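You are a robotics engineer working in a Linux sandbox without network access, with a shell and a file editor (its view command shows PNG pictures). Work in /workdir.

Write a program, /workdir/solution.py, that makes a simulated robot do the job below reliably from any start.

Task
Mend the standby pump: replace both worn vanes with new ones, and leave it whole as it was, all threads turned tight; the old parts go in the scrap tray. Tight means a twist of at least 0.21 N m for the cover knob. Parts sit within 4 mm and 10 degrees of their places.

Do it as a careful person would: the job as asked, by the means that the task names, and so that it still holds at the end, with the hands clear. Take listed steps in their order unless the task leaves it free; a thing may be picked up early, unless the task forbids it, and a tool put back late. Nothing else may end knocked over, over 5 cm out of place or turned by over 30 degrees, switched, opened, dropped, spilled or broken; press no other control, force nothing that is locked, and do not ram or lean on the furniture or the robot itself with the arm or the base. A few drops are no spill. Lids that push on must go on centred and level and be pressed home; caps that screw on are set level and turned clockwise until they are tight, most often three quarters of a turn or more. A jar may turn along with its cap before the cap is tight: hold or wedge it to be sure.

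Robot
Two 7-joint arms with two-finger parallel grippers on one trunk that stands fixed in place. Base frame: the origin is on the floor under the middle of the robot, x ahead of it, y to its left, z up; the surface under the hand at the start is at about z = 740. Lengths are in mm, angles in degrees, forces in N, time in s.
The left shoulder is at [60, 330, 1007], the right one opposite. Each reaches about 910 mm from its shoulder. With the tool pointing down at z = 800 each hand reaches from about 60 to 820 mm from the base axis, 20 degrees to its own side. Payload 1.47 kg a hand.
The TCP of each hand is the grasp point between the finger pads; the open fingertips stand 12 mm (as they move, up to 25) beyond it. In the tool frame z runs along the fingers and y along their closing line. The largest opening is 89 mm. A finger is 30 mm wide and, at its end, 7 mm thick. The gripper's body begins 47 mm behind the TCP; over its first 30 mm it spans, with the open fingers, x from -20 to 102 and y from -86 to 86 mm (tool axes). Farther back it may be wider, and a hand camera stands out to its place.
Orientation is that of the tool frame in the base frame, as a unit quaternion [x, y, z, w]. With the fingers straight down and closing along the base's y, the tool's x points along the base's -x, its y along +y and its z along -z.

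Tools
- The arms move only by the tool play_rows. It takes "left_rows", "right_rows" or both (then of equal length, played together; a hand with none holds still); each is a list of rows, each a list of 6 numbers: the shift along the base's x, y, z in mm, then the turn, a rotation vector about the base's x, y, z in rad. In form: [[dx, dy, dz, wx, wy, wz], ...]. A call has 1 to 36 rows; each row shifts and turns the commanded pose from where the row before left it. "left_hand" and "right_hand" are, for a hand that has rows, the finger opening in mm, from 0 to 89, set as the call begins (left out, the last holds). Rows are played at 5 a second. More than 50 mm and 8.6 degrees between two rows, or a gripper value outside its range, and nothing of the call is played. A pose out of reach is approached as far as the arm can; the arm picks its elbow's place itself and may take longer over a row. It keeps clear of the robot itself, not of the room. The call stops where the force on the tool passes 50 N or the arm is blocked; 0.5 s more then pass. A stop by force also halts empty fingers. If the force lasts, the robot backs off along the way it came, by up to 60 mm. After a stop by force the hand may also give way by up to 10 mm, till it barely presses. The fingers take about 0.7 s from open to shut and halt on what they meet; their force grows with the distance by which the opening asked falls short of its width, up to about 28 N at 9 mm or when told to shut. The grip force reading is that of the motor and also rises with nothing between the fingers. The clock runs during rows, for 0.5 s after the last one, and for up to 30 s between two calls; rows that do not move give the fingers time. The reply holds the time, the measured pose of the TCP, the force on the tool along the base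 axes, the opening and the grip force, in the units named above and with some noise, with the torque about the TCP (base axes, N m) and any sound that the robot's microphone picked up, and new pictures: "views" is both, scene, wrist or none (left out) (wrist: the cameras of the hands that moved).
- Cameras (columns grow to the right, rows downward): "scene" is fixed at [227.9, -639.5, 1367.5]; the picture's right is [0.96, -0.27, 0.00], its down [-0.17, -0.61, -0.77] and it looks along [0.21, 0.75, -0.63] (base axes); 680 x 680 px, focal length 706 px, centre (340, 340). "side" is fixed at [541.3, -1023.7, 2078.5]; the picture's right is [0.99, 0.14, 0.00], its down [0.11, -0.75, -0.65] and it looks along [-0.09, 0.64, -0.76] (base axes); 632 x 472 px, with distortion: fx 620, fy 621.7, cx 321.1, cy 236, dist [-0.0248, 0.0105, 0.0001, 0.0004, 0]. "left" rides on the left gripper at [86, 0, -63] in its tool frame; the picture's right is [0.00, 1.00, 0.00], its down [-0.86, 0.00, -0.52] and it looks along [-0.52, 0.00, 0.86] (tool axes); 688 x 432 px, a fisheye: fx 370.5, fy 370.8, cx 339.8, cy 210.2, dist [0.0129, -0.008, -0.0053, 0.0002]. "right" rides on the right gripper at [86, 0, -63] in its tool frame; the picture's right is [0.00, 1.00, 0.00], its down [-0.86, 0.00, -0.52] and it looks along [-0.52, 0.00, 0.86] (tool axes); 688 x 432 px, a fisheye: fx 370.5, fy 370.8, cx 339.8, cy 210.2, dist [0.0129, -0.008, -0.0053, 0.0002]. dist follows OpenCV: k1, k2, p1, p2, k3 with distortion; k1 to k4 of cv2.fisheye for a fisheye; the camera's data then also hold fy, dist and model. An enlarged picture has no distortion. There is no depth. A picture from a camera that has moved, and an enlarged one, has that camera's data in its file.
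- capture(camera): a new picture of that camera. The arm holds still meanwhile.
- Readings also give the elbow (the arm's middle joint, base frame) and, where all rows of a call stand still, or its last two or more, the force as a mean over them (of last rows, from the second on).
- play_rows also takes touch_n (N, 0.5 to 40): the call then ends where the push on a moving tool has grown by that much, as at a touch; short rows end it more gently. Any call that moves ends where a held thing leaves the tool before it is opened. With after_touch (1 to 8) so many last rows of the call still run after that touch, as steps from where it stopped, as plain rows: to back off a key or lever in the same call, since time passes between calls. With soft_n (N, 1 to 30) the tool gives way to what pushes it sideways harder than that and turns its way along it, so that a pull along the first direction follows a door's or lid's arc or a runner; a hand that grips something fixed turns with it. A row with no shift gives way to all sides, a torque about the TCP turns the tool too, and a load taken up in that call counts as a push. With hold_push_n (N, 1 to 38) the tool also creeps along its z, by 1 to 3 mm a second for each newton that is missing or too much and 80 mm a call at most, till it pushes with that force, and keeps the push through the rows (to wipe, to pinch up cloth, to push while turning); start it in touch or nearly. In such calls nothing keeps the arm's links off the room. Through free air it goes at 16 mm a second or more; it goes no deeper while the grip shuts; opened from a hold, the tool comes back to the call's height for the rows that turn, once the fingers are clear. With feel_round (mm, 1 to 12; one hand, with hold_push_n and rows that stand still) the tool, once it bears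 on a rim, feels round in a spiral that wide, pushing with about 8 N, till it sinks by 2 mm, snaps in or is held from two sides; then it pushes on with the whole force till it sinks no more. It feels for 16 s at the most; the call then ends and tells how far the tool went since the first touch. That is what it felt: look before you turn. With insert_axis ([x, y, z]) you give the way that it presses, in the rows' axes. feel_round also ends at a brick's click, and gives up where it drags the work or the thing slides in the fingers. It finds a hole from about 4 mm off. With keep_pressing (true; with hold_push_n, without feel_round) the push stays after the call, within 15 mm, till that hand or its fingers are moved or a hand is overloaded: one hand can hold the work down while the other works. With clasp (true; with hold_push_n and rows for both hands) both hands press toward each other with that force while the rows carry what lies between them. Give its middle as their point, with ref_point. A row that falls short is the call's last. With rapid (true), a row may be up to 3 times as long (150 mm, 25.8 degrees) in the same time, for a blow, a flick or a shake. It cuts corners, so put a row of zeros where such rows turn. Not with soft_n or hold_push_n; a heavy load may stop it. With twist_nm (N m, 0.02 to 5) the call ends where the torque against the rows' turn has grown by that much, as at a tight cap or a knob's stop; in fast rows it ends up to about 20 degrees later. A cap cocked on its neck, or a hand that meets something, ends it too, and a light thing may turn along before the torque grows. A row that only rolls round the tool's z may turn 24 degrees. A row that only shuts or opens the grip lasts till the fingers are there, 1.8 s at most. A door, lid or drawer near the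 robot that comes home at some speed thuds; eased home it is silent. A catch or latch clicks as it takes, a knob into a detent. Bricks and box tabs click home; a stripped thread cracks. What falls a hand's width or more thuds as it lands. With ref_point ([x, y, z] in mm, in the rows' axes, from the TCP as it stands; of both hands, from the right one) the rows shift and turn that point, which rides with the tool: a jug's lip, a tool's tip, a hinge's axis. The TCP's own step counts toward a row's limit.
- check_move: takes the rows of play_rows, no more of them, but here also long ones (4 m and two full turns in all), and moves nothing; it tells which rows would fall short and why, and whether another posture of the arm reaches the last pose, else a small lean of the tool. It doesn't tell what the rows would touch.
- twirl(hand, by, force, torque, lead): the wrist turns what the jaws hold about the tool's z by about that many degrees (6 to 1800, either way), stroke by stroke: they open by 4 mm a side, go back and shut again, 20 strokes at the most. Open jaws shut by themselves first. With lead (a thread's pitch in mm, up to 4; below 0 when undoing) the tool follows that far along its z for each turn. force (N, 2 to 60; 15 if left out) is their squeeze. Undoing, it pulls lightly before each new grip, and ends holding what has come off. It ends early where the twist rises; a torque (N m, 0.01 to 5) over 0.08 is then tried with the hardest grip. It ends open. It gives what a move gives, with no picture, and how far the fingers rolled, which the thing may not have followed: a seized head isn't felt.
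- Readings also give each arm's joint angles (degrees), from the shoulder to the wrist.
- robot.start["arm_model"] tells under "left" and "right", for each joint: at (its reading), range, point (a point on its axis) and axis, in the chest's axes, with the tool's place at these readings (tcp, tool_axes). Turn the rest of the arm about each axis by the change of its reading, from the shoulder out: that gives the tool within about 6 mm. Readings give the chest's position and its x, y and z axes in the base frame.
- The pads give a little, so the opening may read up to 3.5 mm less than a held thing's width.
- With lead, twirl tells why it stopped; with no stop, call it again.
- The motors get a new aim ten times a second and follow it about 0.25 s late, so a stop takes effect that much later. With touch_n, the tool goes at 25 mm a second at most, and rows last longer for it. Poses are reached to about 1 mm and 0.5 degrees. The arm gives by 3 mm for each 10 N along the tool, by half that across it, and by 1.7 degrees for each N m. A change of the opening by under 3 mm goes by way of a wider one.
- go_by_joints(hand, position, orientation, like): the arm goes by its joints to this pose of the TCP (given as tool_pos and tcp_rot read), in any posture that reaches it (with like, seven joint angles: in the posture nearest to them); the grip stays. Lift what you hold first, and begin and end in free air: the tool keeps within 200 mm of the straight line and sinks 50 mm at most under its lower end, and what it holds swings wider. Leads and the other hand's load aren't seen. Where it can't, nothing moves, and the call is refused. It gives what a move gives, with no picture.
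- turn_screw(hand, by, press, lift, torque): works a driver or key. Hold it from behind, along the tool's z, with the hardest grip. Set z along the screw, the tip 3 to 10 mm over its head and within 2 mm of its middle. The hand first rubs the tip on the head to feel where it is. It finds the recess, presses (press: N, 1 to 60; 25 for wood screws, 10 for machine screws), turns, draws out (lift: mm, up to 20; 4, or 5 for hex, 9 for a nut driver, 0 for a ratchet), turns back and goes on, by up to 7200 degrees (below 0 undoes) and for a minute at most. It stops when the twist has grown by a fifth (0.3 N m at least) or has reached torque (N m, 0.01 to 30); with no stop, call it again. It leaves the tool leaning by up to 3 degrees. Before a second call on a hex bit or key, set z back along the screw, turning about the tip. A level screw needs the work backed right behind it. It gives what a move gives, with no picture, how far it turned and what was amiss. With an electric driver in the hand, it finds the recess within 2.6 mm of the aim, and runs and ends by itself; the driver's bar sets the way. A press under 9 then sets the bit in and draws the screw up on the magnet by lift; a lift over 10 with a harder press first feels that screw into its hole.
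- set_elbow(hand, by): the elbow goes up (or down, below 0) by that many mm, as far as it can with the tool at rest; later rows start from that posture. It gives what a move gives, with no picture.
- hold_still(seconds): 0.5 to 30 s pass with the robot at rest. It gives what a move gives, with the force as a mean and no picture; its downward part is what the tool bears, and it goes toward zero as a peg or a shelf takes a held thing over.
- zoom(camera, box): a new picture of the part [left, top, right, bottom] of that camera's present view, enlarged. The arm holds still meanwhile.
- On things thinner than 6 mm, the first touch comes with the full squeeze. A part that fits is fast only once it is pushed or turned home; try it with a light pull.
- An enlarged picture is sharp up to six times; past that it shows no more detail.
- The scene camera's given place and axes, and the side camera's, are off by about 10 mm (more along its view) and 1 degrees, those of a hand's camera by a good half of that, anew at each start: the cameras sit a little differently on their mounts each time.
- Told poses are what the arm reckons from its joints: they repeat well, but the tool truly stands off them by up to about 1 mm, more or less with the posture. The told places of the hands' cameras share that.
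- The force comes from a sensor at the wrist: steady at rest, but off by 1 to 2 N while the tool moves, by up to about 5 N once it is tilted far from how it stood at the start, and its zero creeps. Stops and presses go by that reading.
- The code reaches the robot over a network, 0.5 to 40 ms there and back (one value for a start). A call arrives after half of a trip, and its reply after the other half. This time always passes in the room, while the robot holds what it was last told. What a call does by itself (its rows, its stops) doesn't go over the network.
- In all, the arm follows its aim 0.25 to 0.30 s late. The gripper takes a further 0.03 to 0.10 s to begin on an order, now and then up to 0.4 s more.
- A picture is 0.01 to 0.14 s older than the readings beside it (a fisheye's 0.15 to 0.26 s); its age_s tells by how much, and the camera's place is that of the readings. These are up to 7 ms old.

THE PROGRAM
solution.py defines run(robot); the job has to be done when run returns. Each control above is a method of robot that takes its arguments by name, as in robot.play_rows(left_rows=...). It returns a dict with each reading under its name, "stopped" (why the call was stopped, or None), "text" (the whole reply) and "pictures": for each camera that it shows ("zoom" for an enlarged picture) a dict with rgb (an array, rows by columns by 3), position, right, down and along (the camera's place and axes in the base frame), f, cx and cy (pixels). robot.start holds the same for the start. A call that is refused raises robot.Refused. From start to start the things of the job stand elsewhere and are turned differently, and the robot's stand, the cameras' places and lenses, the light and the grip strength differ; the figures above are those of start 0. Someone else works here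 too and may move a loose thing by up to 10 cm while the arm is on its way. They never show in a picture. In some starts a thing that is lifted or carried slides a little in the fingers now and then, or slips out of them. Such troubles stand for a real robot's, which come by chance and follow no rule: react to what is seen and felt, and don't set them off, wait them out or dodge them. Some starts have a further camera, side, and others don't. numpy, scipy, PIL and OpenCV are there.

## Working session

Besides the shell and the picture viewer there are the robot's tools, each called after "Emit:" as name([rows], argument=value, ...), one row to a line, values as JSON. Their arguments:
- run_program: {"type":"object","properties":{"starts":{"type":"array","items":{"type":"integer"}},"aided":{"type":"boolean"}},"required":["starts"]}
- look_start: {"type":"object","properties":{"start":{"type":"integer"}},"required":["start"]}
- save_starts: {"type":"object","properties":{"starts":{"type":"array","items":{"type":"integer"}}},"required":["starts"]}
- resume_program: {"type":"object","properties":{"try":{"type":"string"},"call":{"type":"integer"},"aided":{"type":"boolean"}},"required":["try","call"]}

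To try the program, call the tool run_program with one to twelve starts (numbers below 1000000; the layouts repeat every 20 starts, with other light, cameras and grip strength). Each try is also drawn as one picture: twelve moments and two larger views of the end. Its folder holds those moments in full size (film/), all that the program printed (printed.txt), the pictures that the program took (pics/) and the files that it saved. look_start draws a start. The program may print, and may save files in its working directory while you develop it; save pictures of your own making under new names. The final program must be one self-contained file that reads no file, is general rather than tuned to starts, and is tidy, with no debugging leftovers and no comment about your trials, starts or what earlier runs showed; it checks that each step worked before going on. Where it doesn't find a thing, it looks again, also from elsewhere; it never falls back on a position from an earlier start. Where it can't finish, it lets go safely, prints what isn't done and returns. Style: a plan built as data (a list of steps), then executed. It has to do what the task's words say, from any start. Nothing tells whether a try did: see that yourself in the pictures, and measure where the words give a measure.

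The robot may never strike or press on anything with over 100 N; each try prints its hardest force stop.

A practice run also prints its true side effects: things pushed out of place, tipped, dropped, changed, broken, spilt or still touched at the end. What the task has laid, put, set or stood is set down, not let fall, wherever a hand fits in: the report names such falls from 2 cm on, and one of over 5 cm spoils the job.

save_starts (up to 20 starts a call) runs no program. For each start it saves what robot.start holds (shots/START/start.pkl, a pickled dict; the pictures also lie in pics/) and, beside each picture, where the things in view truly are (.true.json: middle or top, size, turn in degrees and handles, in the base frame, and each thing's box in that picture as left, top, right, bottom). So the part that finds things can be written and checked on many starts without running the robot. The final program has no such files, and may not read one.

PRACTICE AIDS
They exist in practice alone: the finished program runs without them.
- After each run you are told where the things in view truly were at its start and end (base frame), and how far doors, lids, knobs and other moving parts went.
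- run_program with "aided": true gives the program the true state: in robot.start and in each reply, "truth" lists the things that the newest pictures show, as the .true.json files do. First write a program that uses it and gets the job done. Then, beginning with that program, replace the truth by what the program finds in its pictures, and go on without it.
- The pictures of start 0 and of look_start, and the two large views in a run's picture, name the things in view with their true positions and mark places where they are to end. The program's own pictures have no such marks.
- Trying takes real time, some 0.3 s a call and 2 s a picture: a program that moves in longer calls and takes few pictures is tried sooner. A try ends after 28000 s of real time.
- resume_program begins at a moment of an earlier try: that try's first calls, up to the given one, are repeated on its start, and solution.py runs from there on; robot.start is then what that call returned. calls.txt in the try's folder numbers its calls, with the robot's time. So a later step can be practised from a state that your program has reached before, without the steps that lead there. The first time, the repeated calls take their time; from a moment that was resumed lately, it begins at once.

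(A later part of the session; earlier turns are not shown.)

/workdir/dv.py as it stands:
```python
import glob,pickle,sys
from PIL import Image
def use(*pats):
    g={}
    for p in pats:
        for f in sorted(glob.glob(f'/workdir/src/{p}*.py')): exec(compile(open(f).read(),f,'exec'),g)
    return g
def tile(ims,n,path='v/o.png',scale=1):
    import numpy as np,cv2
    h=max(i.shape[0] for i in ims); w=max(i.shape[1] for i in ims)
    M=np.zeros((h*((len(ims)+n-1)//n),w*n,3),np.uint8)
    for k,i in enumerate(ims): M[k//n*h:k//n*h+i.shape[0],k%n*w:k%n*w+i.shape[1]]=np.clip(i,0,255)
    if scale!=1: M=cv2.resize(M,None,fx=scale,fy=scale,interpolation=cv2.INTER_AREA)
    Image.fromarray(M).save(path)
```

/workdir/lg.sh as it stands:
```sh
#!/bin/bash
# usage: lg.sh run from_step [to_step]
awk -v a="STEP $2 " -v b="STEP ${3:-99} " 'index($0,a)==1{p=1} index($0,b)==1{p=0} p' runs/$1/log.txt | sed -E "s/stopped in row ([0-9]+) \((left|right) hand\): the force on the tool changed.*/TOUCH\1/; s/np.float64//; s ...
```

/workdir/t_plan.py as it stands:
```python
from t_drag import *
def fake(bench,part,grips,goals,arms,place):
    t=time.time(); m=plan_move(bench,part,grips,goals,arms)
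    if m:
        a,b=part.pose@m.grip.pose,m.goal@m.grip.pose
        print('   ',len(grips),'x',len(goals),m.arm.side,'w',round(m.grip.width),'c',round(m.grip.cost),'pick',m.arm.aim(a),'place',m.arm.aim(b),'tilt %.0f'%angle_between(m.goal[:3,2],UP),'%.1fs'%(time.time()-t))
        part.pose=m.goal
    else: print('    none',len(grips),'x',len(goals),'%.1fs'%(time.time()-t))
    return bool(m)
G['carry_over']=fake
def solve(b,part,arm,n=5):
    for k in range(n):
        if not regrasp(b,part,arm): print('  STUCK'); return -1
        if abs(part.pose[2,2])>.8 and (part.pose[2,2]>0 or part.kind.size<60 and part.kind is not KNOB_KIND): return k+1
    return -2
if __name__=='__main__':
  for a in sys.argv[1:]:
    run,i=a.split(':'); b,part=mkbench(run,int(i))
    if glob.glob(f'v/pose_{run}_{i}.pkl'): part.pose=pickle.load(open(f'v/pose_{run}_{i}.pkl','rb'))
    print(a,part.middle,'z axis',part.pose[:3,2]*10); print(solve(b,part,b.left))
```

Emit:
run_program(starts=[402,403,405,408,409,410,415,417,418,400,412,414], aided=true)

```text
start 402: the program ran to its end; ended at 1664 s after 561 calls; force stops 0; side effects: none; picture: runs/030_start402/film.png
truly, at the start (base frame, mm): pump cover middle [420.0, 10.0, 821.0], turned -90.0 degrees; carbon vane middle [410.0, 260.0, 762.0], turned 0.0 degrees; carbon vane middle [410.0, 200.0, 762.0], turned 0.0 degrees; cover knob middle [420.0, 92.0, 824.0], turned -90.0 degrees; cover knob middle [420.0, -72.0, 824.0], turned -90.0 degrees; scrap tray top [469.0, -253.0, 744.0], turned -88.0 degrees; scrap tray middle [469.0, -253.0, 752.0], turned -88.0 degrees; leaflet middle [748.0, 10.0, 873.0], turned -93.0 degrees; tin middle [480.0, -415.0, 749.0], turned -81.0 degrees; loupe middle [390.0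, -425.0, 749.0], turned -90.0 degrees; tin middle [300.0, -420.0, 749.0], turned -115.0 degrees
truly, at the end (base frame, mm): pump cover middle [421.0, 9.0, 821.0], turned -90.0 degrees; carbon vane middle [398.0, 27.0, 795.0], turned 135.0 degrees; carbon vane middle [442.0, 27.0, 795.0], turned 45.0 degrees; cover knob middle [420.0, 92.0, 824.0], turned 151.0 degrees; cover knob middle [420.0, -72.0, 824.0], turned -48.0 degrees; worn vane middle [477.0, -291.0, 746.0], turned 58.0 degrees; worn vane middle [469.0, -228.0, 746.0], turned 90.0 degrees; scrap tray top [470.0, -253.0, 744.0], turned -88.0 degrees; tin middle [300.0, -420.0, 749.0], turned -115.0 degrees; loupe middle [390.0, -425.0, 749.0], turned -90.0 degrees; tin middle [480.0, -415.0, 749.0], turned -81.0 degrees; scrap tray middle [470.0, -253.0, 752.0], turned -88.0 degrees
done

start 403: the program ran to its end; ended at 1628 s after 538 calls; force stops 0; side effects: none; picture: runs/030_start403/film.png
truly, at the start (base frame, mm): pump cover middle [420.0, 10.0, 821.0], turned -90.0 degrees; carbon vane middle [410.0, 260.0, 762.0], turned 0.0 degrees; carbon vane middle [410.0, 200.0, 762.0], turned 0.0 degrees; cover knob middle [420.0, 92.0, 824.0], turned -90.0 degrees; cover knob middle [420.0, -72.0, 824.0], turned -90.0 degrees; scrap tray top [522.0, -213.0, 744.0], turned -72.0 degrees; scrap tray middle [522.0, -213.0, 752.0], turned -72.0 degrees; tin middle [480.0, -415.0, 749.0], turned -81.0 degrees; loupe middle [390.0, -425.0, 749.0], turned -90.0 degrees; tin middle [300.0, -420.0, 749.0], turned -115.0 degrees; leaflet middle [743.0, -28.0, 873.0], turned -91.0 degrees
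truly, at the end (base frame, mm): pump cover middle [420.0, 10.0, 821.0], turned -90.0 degrees; carbon vane middle [398.0, 26.0, 795.0], turned 136.0 degrees; carbon vane middle [442.0, 28.0, 795.0], turned 46.0 degrees; cover knob middle [420.0, 92.0, 824.0], turned 160.0 degrees; cover knob middle [420.0, -72.0, 824.0], turned 128.0 degrees; worn vane middle [528.0, -237.0, 746.0], turned 109.0 degrees; worn vane middle [518.0, -188.0, 746.0], turned 110.0 degrees; scrap tray top [523.0, -214.0, 744.0], turned -72.0 degrees; tin middle [300.0, -420.0, 749.0], turned -115.0 degrees; loupe middle [390.0, -425.0, 749.0], turned -90.0 degrees; tin middle [480.0, -415.0, 749.0], turned -81.0 degrees
done

start 405: the program ran to its end; ended at 1675 s after 557 calls; force stops 0; side effects: none; picture: runs/030_start405/film.png
truly, at the start (base frame, mm): pump cover middle [420.0, 10.0, 821.0], turned -90.0 degrees; carbon vane middle [410.0, 260.0, 762.0], turned 0.0 degrees; carbon vane middle [410.0, 200.0, 762.0], turned 0.0 degrees; cover knob middle [420.0, 92.0, 824.0], turned -90.0 degrees; cover knob middle [420.0, -72.0, 824.0], turned -90.0 degrees; scrap tray top [478.0, -217.0, 744.0], turned -121.0 degrees; scrap tray middle [478.0, -217.0, 752.0], turned -121.0 degrees
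truly, at the end (base frame, mm): pump cover middle [420.0, 10.0, 821.0], turned -89.0 degrees; carbon vane middle [398.0, 26.0, 795.0], turned 136.0 degrees; carbon vane middle [441.0, 27.0, 795.0], turned 46.0 degrees; cover knob middle [420.0, 92.0, 824.0], turned -12.0 degrees; cover knob middle [420.0, -72.0, 824.0], turned -14.0 degrees; worn vane middle [461.0, -235.0, 746.0], turned 59.0 degrees; worn vane middle [492.0, -198.0, 746.0], turned -121.0 degrees; scrap tray top [478.0, -217.0, 744.0], turned -121.0 degrees; tin middle [300.0, -420.0, 749.0], turned -115.0 degrees; loupe middle [390.0, -425.0, 749.0], turned -90.0 degrees; tin middle [480.0, -415.0, 749.0], turned -81.0 degrees
done

start 408: the program ran to its end; ended at 1792 s after 636 calls; force stops 0; side effects: none; picture: runs/030_start408/film.png
truly, at the start (base frame, mm): pump cover middle [420.0, 10.0, 821.0], turned -90.0 degrees; carbon vane middle [410.0, 260.0, 762.0], turned 0.0 degrees; carbon vane middle [410.0, 200.0, 762.0], turned 0.0 degrees; cover knob middle [420.0, 92.0, 824.0], turned -90.0 degrees; cover knob middle [420.0, -72.0, 824.0], turned -90.0 degrees; scrap tray top [432.0, -197.0, 744.0], turned -107.0 degrees; scrap tray middle [432.0, -197.0, 752.0], turned -107.0 degrees; loupe middle [390.0, -425.0, 749.0], turned -90.0 degrees; tin middle [300.0, -420.0, 749.0], turned -115.0 degrees
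truly, at the end (base frame, mm): pump cover middle [420.0, 9.0, 821.0], turned -90.0 degrees; carbon vane middle [398.0, 27.0, 795.0], turned 136.0 degrees; carbon vane middle [441.0, 27.0, 795.0], turned 46.0 degrees; cover knob middle [420.0, 92.0, 824.0], turned 125.0 degrees; cover knob middle [420.0, -72.0, 824.0], turned 107.0 degrees; worn vane middle [423.0, -214.0, 746.0], turned 73.0 degrees; worn vane middle [445.0, -174.0, 746.0], turned 74.0 degrees; scrap tray top [433.0, -197.0, 744.0], turned -107.0 degrees; tin middle [300.0, -420.0, 749.0], turned -115.0 degrees; loupe middle [390.0, -425.0, 749.0], turned -90.0 degrees; tin middle [480.0, -415.0, 749.0], turned -81.0 degrees
done

start 409: the program ran to its end; ended at 1909 s after 738 calls; force stops 0; side effects: none; picture: runs/030_start409/film.png
truly, at the start (base frame, mm): pump cover middle [420.0, 10.0, 821.0], turned -90.0 degrees; carbon vane middle [410.0, 260.0, 762.0], turned 0.0 degrees; carbon vane middle [410.0, 200.0, 762.0], turned 0.0 degrees; cover knob middle [420.0, 92.0, 824.0], turned -90.0 degrees; cover knob middle [420.0, -72.0, 824.0], turned -90.0 degrees; scrap tray top [519.0, -258.0, 744.0], turned -127.0 degrees; scrap tray middle [519.0, -258.0, 752.0], turned -127.0 degrees; leaflet middle [765.0, -34.0, 873.0], turned -89.0 degrees; tin middle [480.0, -415.0, 749.0], turned -81.0 degrees; loupe middle [390.0, -425.0, 749.0], turned -90.0 degrees; tin middle [300.0, -420.0, 749.0], turned -115.0 degrees
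truly, at the end (base frame, mm): pump cover middle [421.0, 11.0, 821.0], turned -90.0 degrees; cover knob middle [420.0, 92.0, 824.0], turned 147.0 degrees; cover knob middle [420.0, -72.0, 824.0], turned -108.0 degrees; worn vane middle [531.0, -235.0, 746.0], turned 52.0 degrees; worn vane middle [501.0, -275.0, 746.0], turned -127.0 degrees; scrap tray top [520.0, -258.0, 744.0], turned -127.0 degrees; tin middle [300.0, -420.0, 749.0], turned -115.0 degrees; loupe middle [390.0, -425.0, 749.0], turned -90.0 degrees; tin middle [480.0, -415.0, 749.0], turned -81.0 degrees; scrap tray middle [520.0, -258.0, 752.0], turned -127.0 degrees
done

start 410: the program ran to its end; ended at 1534 s after 488 calls; force stops 0; side effects: none; picture: runs/030_start410/film.png
truly, at the start (base frame, mm): pump cover middle [420.0, 10.0, 821.0], turned -90.0 degrees; carbon vane middle [410.0, 260.0, 762.0], turned 0.0 degrees; carbon vane middle [410.0, 200.0, 762.0], turned 0.0 degrees; cover knob middle [420.0, 92.0, 824.0], turned -90.0 degrees; cover knob middle [420.0, -72.0, 824.0], turned -90.0 degrees; scrap tray top [460.0, -261.0, 744.0], turned -111.0 degrees; scrap tray middle [460.0, -261.0, 752.0], turned -111.0 degrees
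truly, at the end (base frame, mm): pump cover middle [420.0, 9.0, 821.0], turned -90.0 degrees; carbon vane middle [399.0, 27.0, 795.0], turned 135.0 degrees; carbon vane middle [443.0, 27.0, 795.0], turned 44.0 degrees; cover knob middle [420.0, 92.0, 824.0], turned 156.0 degrees; cover knob middle [420.0, -72.0, 824.0], turned -109.0 degrees; worn vane middle [452.0, -284.0, 746.0], turned 69.0 degrees; worn vane middle [468.0, -237.0, 746.0], turned -119.0 degrees; scrap tray top [461.0, -262.0, 744.0], turned -111.0 degrees; tin middle [300.0, -420.0, 749.0], turned -115.0 degrees; loupe middle [390.0, -425.0, 749.0], turned -90.0 degrees; tin middle [480.0, -415.0, 749.0], turned -81.0 degrees
done

start 415: the program ran to its end; ended at 1752 s after 612 calls; force stops 0; side effects: none; picture: runs/030_start415/film.png
truly, at the start (base frame, mm): pump cover middle [420.0, 10.0, 821.0], turned -90.0 degrees; carbon vane middle [410.0, 260.0, 762.0], turned 0.0 degrees; carbon vane middle [410.0, 200.0, 762.0], turned 0.0 degrees; cover knob middle [420.0, 92.0, 824.0], turned -90.0 degrees; cover knob middle [420.0, -72.0, 824.0], turned -90.0 degrees; scrap tray top [333.0, -216.0, 744.0], turned -71.0 degrees; scrap tray middle [333.0, -216.0, 752.0], turned -71.0 degrees; tin middle [480.0, -415.0, 749.0], turned -81.0 degrees; loupe middle [390.0, -425.0, 749.0], turned -90.0 degrees; leaflet middle [752.0, 14.0, 873.0], turned -85.0 degrees; tin middle [300.0, -420.0, 749.0], turned -115.0 degrees
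truly, at the end (base frame, mm): pump cover middle [421.0, 10.0, 821.0], turned -90.0 degrees; carbon vane middle [398.0, 27.0, 795.0], turned 135.0 degrees; carbon vane middle [441.0, 27.0, 795.0], turned 45.0 degrees; cover knob middle [420.0, 92.0, 824.0], turned 7.0 degrees; cover knob middle [420.0, -72.0, 824.0], turned 136.0 degrees; worn vane middle [326.0, -192.0, 746.0], turned 110.0 degrees; worn vane middle [333.0, -240.0, 746.0], turned 109.0 degrees; scrap tray top [332.0, -216.0, 744.0], turned -71.0 degrees; tin middle [300.0, -420.0, 749.0], turned -115.0 degrees; loupe middle [390.0, -425.0, 749.0], turned -90.0 degrees; tin middle [480.0, -415.0, 749.0], turned -81.0 degrees; scrap tray middle [332.0, -216.0, 752.0], turned -71.0 degrees
done

start 417: the program ran to its end; ended at 990 s after 474 calls; force stops 0; side effects: pump vane3 is still touched; picture: runs/030_start417/film.png
truly, at the start (base frame, mm): pump cover middle [420.0, 10.0, 821.0], turned -90.0 degrees; carbon vane middle [410.0, 260.0, 762.0], turned 0.0 degrees; carbon vane middle [410.0, 200.0, 762.0], turned 0.0 degrees; cover knob middle [420.0, 92.0, 824.0], turned -90.0 degrees; cover knob middle [420.0, -72.0, 824.0], turned -90.0 degrees; scrap tray top [441.0, -212.0, 744.0], turned -48.0 degrees; scrap tray middle [441.0, -212.0, 752.0], turned -48.0 degrees; tin middle [480.0, -415.0, 749.0], turned -81.0 degrees; loupe middle [390.0, -425.0, 749.0], turned -90.0 degrees; tin middle [300.0, -420.0, 749.0], turned -115.0 degrees
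truly, at the end (base frame, mm): pump cover middle [546.0, 249.0, 771.0], turned -91.0 degrees; carbon vane middle [437.0, -12.0, 795.0], turned -45.0 degrees; carbon vane middle [410.0, 260.0, 762.0], turned 0.0 degrees; carbon vane middle [403.0, -12.0, 795.0], turned -135.0 degrees; carbon vane middle [244.0, -76.0, 762.0], turned -61.0 degrees; cover knob middle [324.0, 175.0, 762.0], turned -170.0 degrees; cover knob middle [377.0, -130.0, 762.0], turned -180.0 degrees; worn vane middle [425.0, -193.0, 746.0], turned 132.0 degrees; worn vane middle [455.0, -230.0, 746.0], turned 131.0 degrees; scrap tray top [442.0, -213.0, 744.0], turned -48.0 degrees; scrap tray middle [442.0, -213.0, 752.0], turned -48.0 degrees; tin middle [300.0, -420.0, 749.0], turned -115.0 degrees; loupe middle [390.0, -425.0, 749.0], turned -90.0 degrees; tin middle [480.0, -415.0, 749.0], turned -81.0 degrees
FAILED fit the first new vane

start 418: the program ran to its end; ended at 1967 s after 701 calls; force stops 0; side effects: none; picture: runs/030_start418/film.png
truly, at the start (base frame, mm): pump cover middle [420.0, 10.0, 821.0], turned -90.0 degrees; carbon vane middle [410.0, 260.0, 762.0], turned 0.0 degrees; carbon vane middle [410.0, 200.0, 762.0], turned 0.0 degrees; cover knob middle [420.0, 92.0, 824.0], turned -90.0 degrees; cover knob middle [420.0, -72.0, 824.0], turned -90.0 degrees; scrap tray top [474.0, -275.0, 744.0], turned -84.0 degrees; scrap tray middle [474.0, -275.0, 752.0], turned -84.0 degrees; tin middle [480.0, -415.0, 749.0], turned -81.0 degrees; leaflet middle [752.0, -53.0, 873.0], turned -92.0 degrees; loupe middle [390.0, -425.0, 749.0], turned -90.0 degrees; tin middle [300.0, -420.0, 749.0], turned -115.0 degrees
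truly, at the end (base frame, mm): pump cover middle [419.0, 10.0, 821.0], turned -90.0 degrees; carbon vane middle [397.0, 27.0, 795.0], turned 136.0 degrees; carbon vane middle [441.0, 27.0, 795.0], turned 46.0 degrees; cover knob middle [420.0, 92.0, 824.0], turned -121.0 degrees; cover knob middle [420.0, -72.0, 824.0], turned 121.0 degrees; worn vane middle [471.0, -250.0, 746.0], turned 96.0 degrees; worn vane middle [481.0, -299.0, 746.0], turned 96.0 degrees; scrap tray top [475.0, -275.0, 744.0], turned -84.0 degrees; tin middle [300.0, -420.0, 749.0], turned -115.0 degrees; loupe middle [390.0, -425.0, 749.0], turned -90.0 degrees; tin middle [480.0, -415.0, 749.0], turned -81.0 degrees; scrap tray middle [475.0, -275.0, 752.0], turned -84.0 degrees
done

start 400: the program ran to its end; ended at 1692 s after 580 calls; force stops 0; side effects: none; picture: runs/030_start400/film.png
truly, at the start (base frame, mm): pump cover middle [420.0, 10.0, 821.0], turned -90.0 degrees; carbon vane middle [410.0, 260.0, 762.0], turned 0.0 degrees; carbon vane middle [410.0, 200.0, 762.0], turned 0.0 degrees; cover knob middle [420.0, 92.0, 824.0], turned -90.0 degrees; cover knob middle [420.0, -72.0, 824.0], turned -90.0 degrees; scrap tray top [296.0, -188.0, 744.0], turned -91.0 degrees; scrap tray middle [296.0, -188.0, 752.0], turned -91.0 degrees
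truly, at the end (base frame, mm): pump cover middle [419.0, 9.0, 821.0], turned -90.0 degrees; carbon vane middle [398.0, 28.0, 795.0], turned 135.0 degrees; carbon vane middle [441.0, 27.0, 795.0], turned 45.0 degrees; cover knob middle [420.0, 92.0, 824.0], turned 160.0 degrees; cover knob middle [420.0, -72.0, 824.0], turned -48.0 degrees; worn vane middle [301.0, -163.0, 746.0], turned 88.0 degrees; worn vane middle [298.0, -214.0, 746.0], turned 89.0 degrees; scrap tray top [296.0, -189.0, 744.0], turned -91.0 degrees; tin middle [300.0, -420.0, 749.0], turned -115.0 degrees; loupe middle [388.0, -447.0, 749.0], turned -79.0 degrees; tin middle [480.0, -415.0, 749.0], turned -81.0 degrees
done

start 412: the program ran to its end; ended at 641 s after 162 calls; force stops 0; side effects: pump knob0 on the floor; pump cover is still touched; picture: runs/030_start412/film.png
truly, at the start (base frame, mm): pump cover middle [470.0, 110.0, 821.0], turned -90.0 degrees; carbon vane middle [460.0, 360.0, 762.0], turned 0.0 degrees; carbon vane middle [460.0, 300.0, 762.0], turned 0.0 degrees; cover knob middle [470.0, 192.0, 824.0], turned -90.0 degrees; cover knob middle [470.0, 28.0, 824.0], turned -90.0 degrees; scrap tray top [435.0, -71.0, 744.0], turned 2.0 degrees; scrap tray middle [435.0, -71.0, 752.0], turned 2.0 degrees; tin middle [530.0, -315.0, 749.0], turned -81.0 degrees; loupe middle [440.0, -325.0, 749.0], turned -90.0 degrees; tin middle [350.0, -320.0, 749.0], turned -115.0 degrees; leaflet middle [802.0, 83.0, 873.0], turned -88.0 degrees
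truly, at the end (base frame, mm): pump cover middle [363.0, 359.0, 810.0], turned -121.0 degrees; carbon vane middle [487.0, 88.0, 795.0], turned -45.0 degrees; carbon vane middle [460.0, 360.0, 762.0], turned 0.0 degrees; carbon vane middle [453.0, 88.0, 795.0], turned -135.0 degrees; carbon vane middle [460.0, 300.0, 762.0], turned 0.0 degrees; cover knob middle [273.0, -8.0, 15.0], turned -60.0 degrees; cover knob middle [535.0, -35.0, 762.0], turned -89.0 degrees; worn vane middle [492.0, 127.0, 795.0], turned 45.0 degrees; worn vane middle [448.0, 127.0, 795.0], turned 135.0 degrees; scrap tray top [435.0, -71.0, 744.0], turned 2.0 degrees; tin middle [350.0, -320.0, 749.0], turned -115.0 degrees; loupe middle [440.0, -325.0, 749.0], turned -90.0 degrees; tin middle [530.0, -315.0, 749.0], turned -81.0 degrees
FAILED set the cover aside

start 414: the program did not end by itself; ended at 419 s after 145 calls; force stops 0; side effects: none; picture: runs/030_start414/film.png
truly, at the start (base frame, mm): pump cover middle [420.0, -90.0, 821.0], turned -90.0 degrees; carbon vane middle [410.0, 160.0, 762.0], turned 0.0 degrees; carbon vane middle [410.0, 100.0, 762.0], turned 0.0 degrees; cover knob middle [420.0, -8.0, 824.0], turned -90.0 degrees; cover knob middle [420.0, -172.0, 824.0], turned -90.0 degrees; scrap tray top [536.0, -324.0, 744.0], turned -123.0 degrees; scrap tray middle [536.0, -324.0, 752.0], turned -123.0 degrees; loupe middle [390.0, -525.0, 749.0], turned -90.0 degrees; tin middle [300.0, -520.0, 749.0], turned -115.0 degrees; tin middle [480.0, -515.0, 749.0], turned -81.0 degrees
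truly, at the end (base frame, mm): pump cover middle [420.0, -90.0, 821.0], turned -90.0 degrees; carbon vane middle [410.0, 160.0, 762.0], turned 0.0 degrees; carbon vane middle [410.0, 100.0, 762.0], turned 0.0 degrees; cover knob middle [252.0, 65.0, 762.0], turned 165.0 degrees; cover knob middle [420.0, -172.0, 824.0], turned -90.0 degrees; scrap tray top [536.0, -324.0, 744.0], turned -123.0 degrees; tin middle [300.0, -520.0, 749.0], turned -115.0 degrees; loupe middle [390.0, -525.0, 749.0], turned -90.0 degrees; tin middle [480.0, -515.0, 749.0], turned -81.0 degrees
```

```bash
cd /workdir; for r in 412 414 417; do echo == $r; grep -E "STEP|TROUBLE|DELIB|FAILED|DONE" runs/030_start$r/log.txt | cut -c1-170 | tail -32; done; cat runs/030_start414/printed.txt | tail -5
```

```text
== 412
STEP 0 find the pump and calibrate the hand cameras on it  call 0 real 0s
STEP 1 find the scrap tray  call 32 real 203s
STEP 2 find the vane holder  call 41 real 244s
STEP 3 find the new vanes  call 50 real 289s
STEP 4 unscrew the left knob  call 68 real 345s
STEP 5 set the left knob aside  call 85 real 827s
STEP 6 unscrew the right knob  call 93 real 869s
STEP 7 set the right knob aside  call 108 real 1230s
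STEP 8 set the cover aside  call 116 real 1261s
   DELIBERATE DROP cover at [440.5 176.7 871.4] tilt 0.4 yaw -8.4 | err [ 0.5 -1.3  0.4] true tilt 0 yaw -98.0
TROUBLE the cover slipped out of the left hand (real 1309s)
TROUBLE there is no level ground under the cover (real 1483s)
TROUBLE the cover lies where the fingers cannot get at it (real 1487s)
TROUBLE the cover lies where the fingers cannot get at it (real 1492s)
TROUBLE the cover lies where the fingers cannot get at it (real 1496s)
TROUBLE the cover lies where the fingers cannot get at it (real 1501s)
TROUBLE the cover lies where the fingers cannot get at it (real 1506s)
TROUBLE the cover lies where the fingers cannot get at it (real 1510s)
FAILED set the cover aside call 162
== 414
STEP 0 find the pump and calibrate the hand cameras on it  call 0 real 0s
STEP 1 find the scrap tray  call 34 real 209s
STEP 2 find the vane holder  call 44 real 272s
STEP 3 find the new vanes  call 53 real 309s
STEP 4 unscrew the left knob  call 71 real 361s
STEP 5 set the left knob aside  call 87 real 836s
   DELIBERATE DROP left knob at [408.2   0.  862. ] tilt 0.2 yaw 179.8 | err [0.2 0.  0. ] true tilt 0 yaw -89.0
TROUBLE the left knob slipped out of the left hand (real 849s)
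   DELIBERATE DROP left knob at [322.7  73.3 773.6] tilt 0.1 yaw -120.1 | err [ 1.7 -0.7  0.6] true tilt 3 yaw 44.0
TROUBLE the left knob slipped out of the right hand (real 1037s)
== 417
STEP 0 find the pump and calibrate the hand cameras on it  call 0 real 0s
STEP 1 find the scrap tray  call 34 real 216s
STEP 2 find the vane holder  call 44 real 271s
STEP 3 find the new vanes  call 56 real 328s
STEP 4 unscrew the left knob  call 74 real 383s
STEP 5 set the left knob aside  call 91 real 875s
   DELIBERATE DROP left knob at [392.4 115.5 834.9] tilt 0.3 yaw -90.2 | err [ 0.4 -0.5  0.9] true tilt 0 yaw 179.0
TROUBLE the left knob slipped out of the left hand (real 891s)
STEP 6 unscrew the right knob  call 129 real 1063s
STEP 7 set the right knob aside  call 146 real 1454s
STEP 8 set the cover aside  call 154 real 1492s
STEP 9 find the worn vanes  call 171 real 1587s
STEP 10 lay the first worn vane in the scrap tray  call 180 real 1616s
   DELIBERATE DROP first worn vane at [445.4  -4.3 851.5] tilt 2.1 yaw 54.8 | err [1.4 0.7 0.5] true tilt 2 yaw 55.0
TROUBLE the first worn vane slipped out of the left hand (real 1650s)
STEP 11 lay the second worn vane in the scrap tray  call 244 real 1862s
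STEP 12 fit the first new vane  call 278 real 2006s
   DELIBERATE DROP first new vane at [421.2 142.9 787.1] tilt 0.2 yaw 15.0 | err [-0.8  0.9  0.1] true tilt 0 yaw 15.0
TROUBLE the first new vane slipped out of the left hand (real 2046s)
TROUBLE there is no level ground under the first new vane (real 2186s)
TROUBLE there is no level ground under the first new vane (real 2207s)
TROUBLE there is no level ground under the first new vane (real 2231s)
TROUBLE there is no level ground under the first new vane (real 2250s)
TROUBLE the first new vane lies where the fingers cannot get at it (real 2265s)
TROUBLE the first new vane lies where the fingers cannot get at it (real 2280s)
TROUBLE the first new vane lies where the fingers cannot get at it (real 2295s)
TROUBLE the first new vane lies where the fingers cannot get at it (real 2310s)
TROUBLE the first new vane lies where the fingers cannot get at it (real 2324s)
FAILED fit the first new vane call 474
```

```bash
cd /workdir && tail -12 runs/030_start414/log.txt | cut -c1-220; ls -la runs/030_start414 | head; tail -4 runs/030_start414/calls.txt | cut -c1-200; echo; W=220 ./lg.sh 030_start412 8 | tail -62
```

```text
   polish [20] KNOB_KIND sup 0.01 at [322.8  73.2 767. ] tilt 0.0 yaw -120.0 | err [70.8  8.2  5. ] true tilt 180 yaw 165.0 (0.3s)
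   polish [21] KNOB_KIND sup 0.05 at [420.7  -8.1 824. ] tilt 0.0 yaw -0.2 | err [  0.7 163.9   0. ] true tilt 0 yaw -90.0 (0.2s)
   polish [22] KNOB_KIND sup 0.06 at [420.   -6.1 832.5] tilt 0.0 yaw -0.2 | err [  0.  165.9   8.5] true tilt 0 yaw -90.0 (0.2s)
   polish [23] KNOB_KIND sup 0.85 at [252.1  65.6 762.2] tilt 180.0 yaw -136.6 | err [0.1 0.6 0.2] true tilt 180 yaw 165.0 (0.2s)
  #137 t402.6 5 r [254.3  64.2 851.2 -35.1  -4.5  -6.7] F[ 0.4  0.6 -0.1] op0.0  
  #140 t407.2 19 r [ 249.5   64.8  850.9 -149.8   -4.     7. ] F[ 0.4  0.3 -0.4] op0.0 J[ 32   9  31 126   0  52  33]  
  #143 t411.7 19 r [ 251.1   68.   851.2 -265.1    7.9    0.5] F[ 0.  -0.1  0.1] op0.0 J[ 37   1  26 139   6  33 143]  
   polish [24] KNOB_KIND sup 0.78 at [252.3  65.  762.3] tilt 180.0 yaw -138.5 | err [0.3 0.  0.3] true tilt 180 yaw 165.0 (0.3s)
   plan_move left knob 24x12 -> NONE (0.2s)
  #145 t419.2 26 r [ 279.7 -469.1 1112.6 -264.9    0.    -0.2] F[0.3 0.5 0. ] op0.0 J[ 17 -50 -27 126 -21 100  80]  
   plan_move left knob 24x12 -> NONE (0.2s)
   plan_move left knob 784x72 -> NONE (3.8s)
total 66420
drwxr-xr-x   4 agent agent    4096 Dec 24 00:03 .
drwxr-xr-x 112 agent agent    4096 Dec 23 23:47 ..
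-rw-r--r--   1 agent agent    2891 Jan  1  1970 calls.txt
drwxr-xr-x   2 agent agent    4096 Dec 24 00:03 film
-rw-r--r--   1 agent agent  972840 Jan  1  1970 film.png
-rw-r--r--   1 agent agent    2825 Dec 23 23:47 fit1.pkl
-rw-r--r--   1 agent agent    3332 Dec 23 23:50 fit10.pkl
-rw-r--r--   1 agent agent    3337 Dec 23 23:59 fit11.pkl
-rw-r--r--   1 agent agent    3337 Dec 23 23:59 fit12.pkl
142 407.4 s check_move
143 411.7 s play_rows
144 411.7 s zoom
145 419.2 s play_rows

 #157 t632.1 36 l [329.2 337.6 859.5 66.4 -35.3 -13.4] F[0.2 0.5 -4.3] op34.8 J[0 -32 -30 168 31 48 -162] {'touch_n': 12} 
 #158 t637.2 23 l [326.8 398. 836.6 50.8 -44.7 -41.1] F[0. 0.7 -4.2] op34.8 J[17 -66 -101 170 -23 37 -176] {'touch_n': 12} the left forearm leant on something, up to 14 N
 refit [36] COVER_KIND sup 0.67 at [366.2 356.9 819.5] tilt 30.4 yaw -29.9 | err [-0.8 -0.1 0.5] true tilt 31 yaw -121.0
 refit [37] COVER_KIND sup 0.68 at [366.4 356.8 819.4] tilt 30.5 yaw -30.1 | err [-0.6 -0.2 0.4] true tilt 31 yaw -121.0
 refit [38] COVER_KIND sup 0.68 at [366.7 356.7 819.3] tilt 30.5 yaw -30.3 | err [-0.3 -0.3 0.3] true tilt 31 yaw -121.0
 #160 t638.3 3 l [324.8 398.8 833.5 50.6 -44.8 -40.2] F[-0.2 0.7 -4.] op34.8 {'touch_n': 12} stopped in row 3 (left hand): the arm was blocked (forearm on something outside); the commanded pose is now the measured one th
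 #161 t639.3 24 l [323.3 399.8 828.8 50.3 -44.2 -39.6] F[-0.2 0.8 -4.1] op34.8 J[17 -66 -102 169 -25 37 -175] {'touch_n': 3} stopped in row 3 (left hand): the arm was blocked (forearm on something outside); the commanded
 #162 t640.6 3 l [323.3 400. 828.8 50.3 -44.2 -39.6] F[-0.1 0.7 -4.4] op34.8 {'touch_n': 12} the left forearm leant on something, up to 21 N hardest press of base, trunk or arm so far: 51 N stops so far: 2
TROUBLE there is no level ground under the cover (real 1483s)
 plan_move cover 2x2 -> NONE
 plan_move cover 2x2 -> NONE
 plan_move cover 1414x384 -> NONE
 plan_move cover 1414x318 -> NONE
 DRAG cover at [361.9 358.8 810.3] tilt 31.8 yaw -30.5 | err [-1.1 -0.2 0.3] true tilt 32 yaw -121.0
 DRAG -> False at [361.9 358.8 810.3] tilt 31.8 yaw -30.5 | err [-1.1 -0.2 0.3] true tilt 32 yaw -121.0
TROUBLE the cover lies where the fingers cannot get at it (real 1487s)
 DRAG cover at [361.9 358.8 810.3] tilt 31.8 yaw -30.5 | err [-1.1 -0.2 0.3] true tilt 32 yaw -121.0
 DRAG -> False at [361.9 358.8 810.3] tilt 31.8 yaw -30.5 | err [-1.1 -0.2 0.3] true tilt 32 yaw -121.0
 plan_move cover 2x2 -> NONE
 plan_move cover 2x2 -> NONE
 plan_move cover 1414x384 -> NONE
 plan_move cover 1414x318 -> NONE
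 DRAG cover at [361.9 358.8 810.3] tilt 31.8 yaw -30.5 | err [-1.1 -0.2 0.3] true tilt 32 yaw -121.0
 DRAG -> False at [361.9 358.8 810.3] tilt 31.8 yaw -30.5 | err [-1.1 -0.2 0.3] true tilt 32 yaw -121.0
TROUBLE the cover lies where the fingers cannot get at it (real 1492s)
 DRAG cover at [361.9 358.8 810.3] tilt 31.8 yaw -30.5 | err [-1.1 -0.2 0.3] true tilt 32 yaw -121.0
 DRAG -> False at [361.9 358.8 810.3] tilt 31.8 yaw -30.5 | err [-1.1 -0.2 0.3] true tilt 32 yaw -121.0
 plan_move cover 2x2 -> NONE
 plan_move cover 2x2 -> NONE
 plan_move cover 1414x384 -> NONE
 plan_move cover 1414x318 -> NONE
 DRAG cover at [361.9 358.8 810.3] tilt 31.8 yaw -30.5 | err [-1.1 -0.2 0.3] true tilt 32 yaw -121.0
 DRAG -> False at [361.9 358.8 810.3] tilt 31.8 yaw -30.5 | err [-1.1 -0.2 0.3] true tilt 32 yaw -121.0
TROUBLE the cover lies where the fingers cannot get at it (real 1496s)
 DRAG cover at [361.9 358.8 810.3] tilt 31.8 yaw -30.5 | err [-1.1 -0.2 0.3] true tilt 32 yaw -121.0
 DRAG -> False at [361.9 358.8 810.3] tilt 31.8 yaw -30.5 | err [-1.1 -0.2 0.3] true tilt 32 yaw -121.0
 plan_move cover 2x2 -> NONE
 plan_move cover 2x2 -> NONE
 plan_move cover 1414x384 -> NONE
 plan_move cover 1414x318 -> NONE
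 DRAG cover at [361.9 358.8 810.3] tilt 31.8 yaw -30.5 | err [-1.1 -0.2 0.3] true tilt 32 yaw -121.0
 DRAG -> False at [361.9 358.8 810.3] tilt 31.8 yaw -30.5 | err [-1.1 -0.2 0.3] true tilt 32 yaw -121.0
TROUBLE the cover lies where the fingers cannot get at it (real 1501s)
 DRAG cover at [361.9 358.8 810.3] tilt 31.8 yaw -30.5 | err [-1.1 -0.2 0.3] true tilt 32 yaw -121.0
 DRAG -> False at [361.9 358.8 810.3] tilt 31.8 yaw -30.5 | err [-1.1 -0.2 0.3] true tilt 32 yaw -121.0
 plan_move cover 2x2 -> NONE
 plan_move cover 2x2 -> NONE
 plan_move cover 1414x384 -> NONE
 plan_move cover 1414x318 -> NONE
 DRAG cover at [361.9 358.8 810.3] tilt 31.8 yaw -30.5 | err [-1.1 -0.2 0.3] true tilt 32 yaw -121.0
 DRAG -> False at [361.9 358.8 810.3] tilt 31.8 yaw -30.5 | err [-1.1 -0.2 0.3] true tilt 32 yaw -121.0
TROUBLE the cover lies where the fingers cannot get at it (real 1506s)
 DRAG cover at [361.9 358.8 810.3] tilt 31.8 yaw -30.5 | err [-1.1 -0.2 0.3] true tilt 32 yaw -121.0
 DRAG -> False at [361.9 358.8 810.3] tilt 31.8 yaw -30.5 | err [-1.1 -0.2 0.3] true tilt 32 yaw -121.0
 plan_move cover 2x2 -> NONE
 plan_move cover 2x2 -> NONE
 plan_move cover 1414x384 -> NONE
 plan_move cover 1414x318 -> NONE
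 DRAG cover at [361.9 358.8 810.3] tilt 31.8 yaw -30.5 | err [-1.1 -0.2 0.3] true tilt 32 yaw -121.0
 DRAG -> False at [361.9 358.8 810.3] tilt 31.8 yaw -30.5 | err [-1.1 -0.2 0.3] true tilt 32 yaw -121.0
TROUBLE the cover lies where the fingers cannot get at it (real 1510s)
FAILED set the cover aside call 162
```

```bash
cd /workdir && W=210 ./lg.sh 030_start417 12 | grep -v check_move | sed -n 1,85p
```

```text
STEP 12 fit the first new vane call 278 real 2006s
 plan_move first new vane 16x4 -> left w5 o20 c0 pick [421.7 201.1 789.1 0 0. 0.] place [451.1 36.8 822.5 45.2 0. 0]
 #281 t861.8 17 r [279.7 -469.9 1031. -35.4 0 0] F[-0.3 0.3 0.1] op46.7 J[14 -54 -30 142 -24 88 -149] 
 #282 t867.8 27 l [422. 200.8 825.3 -0.1 0.1 0] F[-0.1 0.6 -0.3] op19.9 J[105 -21 -86 144 -32 42 -136] {'left_hand': 20} 
 refit [48] NEW_VANE sup 0.93 at [410.3 200.4 762.1] tilt 0.3 yaw 0.3 | err [0.3 0.4 0.1] true tilt 0 yaw 0.0
 #284 t869.2 3 l [422.2 199.8 825.4 -0.1 0.1 0] F[-0.6 0.4 -0.8] op19.9 
 #285 t872.1 12 l [422.8 200. 789. 0.5 0.1 0.1] F[-0.3 0.4 -0.9] op19.9 J[120 -21 -104 144 -36 36 -133] {'touch_n': 3} 
 #286 t873.9 4 l [422.9 199.9 789. 0.3 0.6 0.2] F[-0.2 0.5 -0.9] op4.8 {'left_hand': 0} 
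 #287 t875.9 7 l [422.5 199.8 814.5 0.3 0.6 0.2] F[-0.3 0.5 -1.] op4.8 {'touch_n': 12} 
 #288 t878.9 11 l [433.4 145.8 814.1 15.1 0.1 0.1] F[-0.8 0.6 -1.4] op4.8 J[132 -19 -107 138 -29 40 -118] {'touch_n': 12} 
 DELIBERATE DROP first new vane at [421.2 142.9 787.1] tilt 0.2 yaw 15.0 | err [-0.8 0.9 0.1] true tilt 0 yaw 15.0
 #289 t880.3 4 l [434.2 137.1 814.9 17.6 0.4 0.3] F[-0.1 0.7 -1.] op16.7 {'left_hand': 17} 
 #290 t881.8 4 l [434.1 137.1 814.9 17.6 0.4 0.3] F[-0.1 0.4 -0.6] op0.0 {'left_hand': 0} 
TROUBLE the first new vane slipped out of the left hand (real 2046s)
 #291 t884.3 8 l [434.2 136.7 924.2 17.6 0.4 0.3] F[-0.5 0.6 -1.1] op0.0 
 #292 t886.5 go_by_joints l [434.3 136.8 924.5 17.8 0.3 0.3] F[-0.4 0.2 -1.] op0.0 J[26 -6 1 131 0 56 -135] {'position': [434.2, 136.7, 924.2], 'orientation': [-0.153, 0.988, 0.004, -0.002], 'like': [27.3194598
 #294 t888.5 7 l [403.5 120.6 880.6 35. 4.7 -6.5] F[-0.1 0.7 -0.7] op0.0 
 #297 t893.0 19 l [440.8 123.1 880.6 149.8 4. 7.] F[-0.4 0.5 -0.9] op0.0 J[22 5 6 124 -1 58 -1] 
 #300 t897.5 19 l [423.6 156.3 880.6 265. -8.1 0.5] F[-0.3 0.5 -0.8] op0.0 J[18 -7 5 141 12 44 99] 
 polish [49] NEW_VANE sup 0.11 at [424.3 132.5 791.1] tilt 12.4 yaw 10.6 | err [11.3 -16.5 41.1] true tilt 69 yaw 18.0
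 polish [50] NEW_VANE sup 0.28 at [441.8 27.6 795.7] tilt 2.8 yaw 42.1 | err [4.8 39.6 0.7] true tilt 0 yaw -45.0
 polish [51] NEW_VANE sup 0.23 at [399.8 27.2 795.] tilt 0.0 yaw 134.9 | err [-3.2 39.2 0.] true tilt 0 yaw -135.0
 polish [52] NEW_VANE sup 0.10 at [410.5 203.4 762.] tilt 0.0 yaw -1.1 | err [-2.5 54.4 12.] true tilt 69 yaw 18.0
 polish [53] NEW_VANE sup 0.84 at [413.6 149.8 748.9] tilt 67.6 yaw -161.0 | err [0.6 0.8 -1.1] true tilt 69 yaw 18.0
 #303 t901.1 4 l [413.6 148.4 838.7 264.9 -8.1 0.5] F[-0.2 0.1 -0.3] op0.0 
 #306 t905.7 19 l [411.6 149.9 838.9 150.3 3.9 6.9] F[-0.2 0.2 -1.] op0.0 J[20 3 8 135 -1 50 -2] 
 #309 t910.2 19 l [414.7 149.9 838.7 34.9 4.6 -6.6] F[0.1 0.1 -0.7] op0.0 J[21 -3 8 145 -12 35 -106] 
 polish [54] NEW_VANE sup 0.76 at [413.5 149.9 750.3] tilt 68.3 yaw -160.1 | err [0.5 0.9 0.3] true tilt 69 yaw 18.0
 plan_move first new vane 16x4 -> NONE
 #311 t916.8 20 l [280.5 469.9 1094.2 34.8 0. 0] F[-0.1 0.3 -0.8] op0.0 J[10 -49 -25 130 -18 95 -154] 
 plan_move first new vane 16x4 -> NONE
 plan_move first new vane 96x144 -> left w29 o44 c94 pick [414.7 149.9 769.2 290.2 -11.6 -0.3] place [281.6 98.2 768.7 209.9 28.5 -49.6]
 #314 t925.6 36 l [394.9 199.8 846.5 253.9 -9.5 -0.3] F[-0.2 0.6 -0.5] op43.5 J[-28 -16 47 151 32 41 67] {'left_hand': 44} 
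 #315 t927.8 8 l [414.1 155.7 804.6 290.4 -11.5 -0.3] F[-0.3 0.3 -0.6] op43.5 {'left_hand': 44} 
 refit [55] NEW_VANE sup 0.89 at [412.6 149. 750.2] tilt 68.2 yaw 19.8 | err [-0.4 0 0.2] true tilt 69 yaw 18.0
 #317 t929.1 3 l [413.8 156.9 804.6 290.2 -11.5 -0.2] F[-0.2 0.4 -0.5] op43.5 
 #318 t933.3 20 l [413.9 148.7 767.1 290.4 -11.4 -0.3] F[-0.7 0.2 1.2] op43.1 J[-29 14 51 148 1 19 130] {'touch_n': 3} TOUCH19
 #319 t934.9 4 l [414.1 148.6 768. 290.4 -11.4 -0.5] F[-0.2 0.5 2.5] op29.3 {'left_hand': 0} 
 #320 t936.5 5 l [413.9 148.4 780.2 290.4 -11.5 -0.4] F[-0.1 0.3 -0.6] op29.3 {'touch_n': 12} 
 #321 t944.5 36 l [309.4 109.4 795.6 227.1 20.2 -39.5] F[1.4 1.6 -1.1] op29.3 J[-23 -39 96 160 -13 23 130] {'touch_n': 12} 
 #322 t946.6 8 l [282.1 99.5 796.2 210.1 28.6 -49.7] F[0.8 2.4 3.8] op28.9 {'touch_n': 12} 
 refit [56] NEW_VANE sup 0.06 at [296.4 107.9 790.3] tilt 0.3 yaw -59.8 | err [3.4 2.9 28.3] true tilt 11 yaw -61.0
 refit [57] NEW_VANE sup 0.02 at [299.5 109.7 788.2] tilt 0.1 yaw -59.8 | err [6.5 4.7 26.2] true tilt 11 yaw -61.0
 refit [58] NEW_VANE sup 0.02 at [302.5 111.4 786.] tilt 0.1 yaw -59.8 | err [9.5 6.4 24.] true tilt 11 yaw -61.0
 #324 t947.9 3 l [282.2 98.2 796.4 209.8 28.3 -50.] F[1.3 2. -0.8] op28.9 {'touch_n': 12} 
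 #325 t949.1 25 l [282.3 98.4 796.4 209.8 28.1 -49.9] F[1.1 1.9 -0.2] op28.9 J[-24 -40 107 153 -25 39 132] {'touch_n': 3} TOUCH2
 #326 t950.4 3 l [282.2 98.5 796.3 209.7 28.1 -50.] F[0.9 2. -0.3] op28.9 {'touch_n': 12} 
TROUBLE there is no level ground under the first new vane (real 2186s)
 plan_move first new vane 16x4 -> NONE
 plan_move first new vane 16x4 -> NONE
 plan_move first new vane 272x144 -> left w29 o44 c0 pick [282.2 98.5 796.3 209.7 28.1 -50.] place [234.4 54.5 767.9 209.9 28.3 -49.8]
 #328 t955.4 16 l [234.6 54.8 796.1 210. 28.4 -49.9] F[1.5 4.1 3.7] op28.9 J[-23 -40 114 145 -18 49 132] {'touch_n': 12} 
 refit [59] NEW_VANE sup 0.05 at [249.1 63.2 790.3] tilt 0.2 yaw -60.1 | err [4.1 3.2 28.3] true tilt 11 yaw -61.0
 refit [60] NEW_VANE sup 0.02 at [252. 64.9 788.1] tilt 0.2 yaw -60.1 | err [7. 4.9 26.1] true tilt 11 yaw -61.0
 refit [61] NEW_VANE sup 0.03 at [255.1 66.7 785.9] tilt 0.1 yaw -60.0 | err [10.1 6.7 23.9] true tilt 11 yaw -61.0
 #330 t956.7 3 l [234.5 54.4 796.1 210. 28.4 -49.9] F[1.5 3.6 3.6] op28.9 {'touch_n': 12} 
 #331 t958.1 25 l [234.2 53.8 796.3 210.1 28.1 -49.6] F[0.7 1.7 -0.4] op28.9 J[-15 -53 109 146 2 47 116] {'touch_n': 3} TOUCH2
 #332 t959.4 3 l [234.4 54.1 796.3 210.1 28.2 -49.7] F[1. 1.7 -0.4] op28.9 {'touch_n': 12} 
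TROUBLE there is no level ground under the first new vane (real 2207s)
 plan_move first new vane 16x4 -> NONE
 plan_move first new vane 16x4 -> NONE
 plan_move first new vane 272x144 -> left w29 o44 c0 pick [234.4 54.1 796.3 210.1 28.2 -49.7] place [234.4 -13.5 767.9 209.9 28.3 -49.8]
 #334 t965.0 16 l [234.1 -13.1 796.3 210.1 28.3 -49.8] F[1. 3.8 2.8] op28.9 J[-47 -34 134 130 -31 59 140] {'touch_n': 12} 
 refit [62] NEW_VANE sup 0.05 at [248.7 -4.6 790.4] tilt 0.1 yaw -60.0 | err [4.7 2.4 28.4] true tilt 11 yaw -61.0
 refit [63] NEW_VANE sup 0.02 at [251.4 -3. 788.3] tilt 0.1 yaw -60.0 | err [7.4 4. 26.3] true tilt 11 yaw -61.0
 refit [64] NEW_VANE sup 0.03 at [254.5 -1.3 786.1] tilt 0.1 yaw -60.0 | err [10.5 5.7 24.1] true tilt 11 yaw -61.0
 #336 t966.3 3 l [234. -13.4 796.4 210.1 28.2 -49.7] F[1.1 2.2 -0.7] op28.9 {'touch_n': 12} 
 #337 t967.3 25 l [234. -13.2 796.4 210.1 28.3 -49.6] F[0.9 2. -0.4] op28.9 J[-46 -33 134 130 -31 59 140] {'touch_n': 3} TOUCH2
 #338 t968.6 3 l [234. -13.3 796.4 210.1 28.3 -49.6] F[1.1 2.1 -0.9] op28.9 {'touch_n': 12} 
TROUBLE there is no level ground under the first new vane (real 2231s)
 plan_move first new vane 16x4 -> NONE
 plan_move first new vane 16x4 -> NONE
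 plan_move first new vane 272x144 -> left w29 o44 c0 pick [234. -13.3 796.4 210.1 28.3 -49.6] place [234.4 -81.5 767.9 209.9 28.3 -49.8]
 #340 t973.5 16 l [234. -81.4 796.5 210.1 28.3 -49.7] F[1.2 3. 2.7] op28.9 J[-59 -39 145 114 -31 66 138] {'touch_n': 12} 
 refit [65] NEW_VANE sup 0.06 at [248.6 -72.9 790.6] tilt 0.2 yaw -60.0 | err [4.6 3.1 28.6] true tilt 11 yaw -61.0
 refit [66] NEW_VANE sup 0.02 at [251.4 -71.3 788.5] tilt 0.1 yaw -60.0 | err [7.4 4.7 26.5] true tilt 11 yaw -61.0
 refit [67] NEW_VANE sup 0.02 at [254.4 -69.6 786.2] tilt 0.2 yaw -59.9 | err [10.4 6.4 24.2] true tilt 11 yaw -61.0
 #342 t974.9 3 l [233.9 -81.6 796.5 210.1 28.2 -49.7] F[1.3 2.1 -0.3] op28.9 {'touch_n': 12} 
 #343 t975.8 25 l [233.7 -81.7 796.6 210.1 28.2 -49.7] F[1. 2.1 -0.4] op28.9 J[-59 -39 145 114 -31 66 138] {'touch_n': 3} TOUCH2
 #344 t977.1 3 l [233.9 -81.7 796.6 210.1 28.2 -49.7] F[1. 2. -0.6] op28.9 {'touch_n': 12} 
TROUBLE there is no level ground under the first new vane (real 2250s)
 plan_move first new vane 16x4 -> NONE
 plan_move first new vane 16x4 -> NONE
 plan_move first new vane 272x144 -> NONE
 plan_move first new vane 272x432 -> NONE
```

```bash
cd /workdir && cat t_drag.py | head -40; free -m; cat /sys/fs/cgroup/memory.max /sys/fs/cgroup/memory.events 2>/dev/null; ls -la --time-style=full-iso runs/030_start414 | awk '{print $7,$9}' | sort | tail -8; /usr/bin/time -v timeout 300 python3 t_plan.py 030_start414:24 2>&1 | egrep -v "^\s+(Page|Swaps|File|Socket|Signals|Average|Major|Minor|Vol|Invol|Exit|Command)" | cut -c1-200
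```

```text
from dv import *
import sys,time
G=use('00','10','2','30','40','50','60','70'); globals().update(G)
np.set_printoptions(precision=1,suppress=True,linewidth=200)
class Rob:
    class Refused(Exception): pass
    def __init__(s): s.start=pickle.load(open('shots/0/start.pkl','rb'))
    def check_move(s,**k): return dict(text='every row is in reach')
def mkbench(run,i):
    f=pickle.load(open(f'runs/{run}/fit{i}.pkl','rb'))
    b=Bench(Rob()); S=pickle.load(open(sorted(glob.glob(f'runs/{run}/state*.pkl'))[-1],'rb')); b.pump=S['pump']; b.bare=S['bare']; b.extent=hull(b.bare)
    for k,(n,p) in enumerate(f['bodies']):
        if n!='PUMP': q=b.add(f'b{k}',G[n],[p])
    part=b.add('it',G[f['kind']],[f['pose']])
    for a in b.arms: a.home=a.place
    return b,part
if __name__=='__main__':
  ims=[]
  for a in sys.argv[1:]:
    run,i=a.split(':'); b,part=mkbench(run,int(i)); T=b.terrain(part)
    t=time.time(); ws=ways_out(b,part,T); t1=time.time(); ps=presses(b,part,T); t2=time.time()
    print(a,part.middle,len(ws),len(ps),'%.1f %.1f'%(t1-t,t2-t1),ws[:3])
    ways = ((shift, arm, pose) for shift, (arm, pose) in itertools.product(ws, ps[:300])
            if all(T.gap(carry(frame(share * shift) @ pose, hand_points(0)), 2) > 1 for share in np.linspace(1, 0.1, 8)))
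    w=next(ways,None); print(time.time()-t2, w and (w[0],w[1].side,coordinates(w[2],0)))
    t=time.time(); gs=all_grips(b,part); print(len(gs),'grips',time.time()-t)
    here=np.array([*part.middle[:2], b.pump[2, 3]])
    m=plan_move(b,part,gs,spare_goals(b,part,here,part.kind.stances,b.left),b.arms); print('regrasp',m and (m.arm.side,m.grip.width,m.grip.cost,m.arm.aim(part.pose@m.grip.pose)),time.time()-t)
    H=np.clip((b.terrain().heights-740)*3+40,0,255).astype(np.uint8); im=cv2.cvtColor(H,cv2.COLOR_GRAY2RGB)
    r,c=T.cells(part.points); im[r,c]=(255,0,0)
    if w:
        r,c=T.cells(part.points+w[0]); im[r,c]=(0,255,0)
        tp=carry(w[2],skin_of_fingers(0)); r,c=T.cells(tp[tp[:,2]<tp[:,2].min()+6]); im[r,c]=(0,120,255)
    r,c=T.cells(part.middle); ims.append(cv2.resize(im[r-110:r+110,c-110:c+110][::-1,::-1],None,fx=2,fy=2,interpolation=cv2.INTER_NEAREST))
  tile(ims,3)
               total        used        free      shared  buff/cache   available
Mem:            3984         377        3593          13         258        3607
Swap:              0           0           0
23:59:10.852577648 fit11.pkl
23:59:11.059327440 fit12.pkl
23:59:11.284965511 fit13.pkl
23:59:12.860936366 fit14.pkl
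23:59:53.963325513 view23.pkl
23:59:53.965529889 view24.pkl
23:59:53.966262040 view25.pkl
23:59:53.966815525 fit15.pkl
bash: line 206: /usr/bin/time: No such file or directory
```

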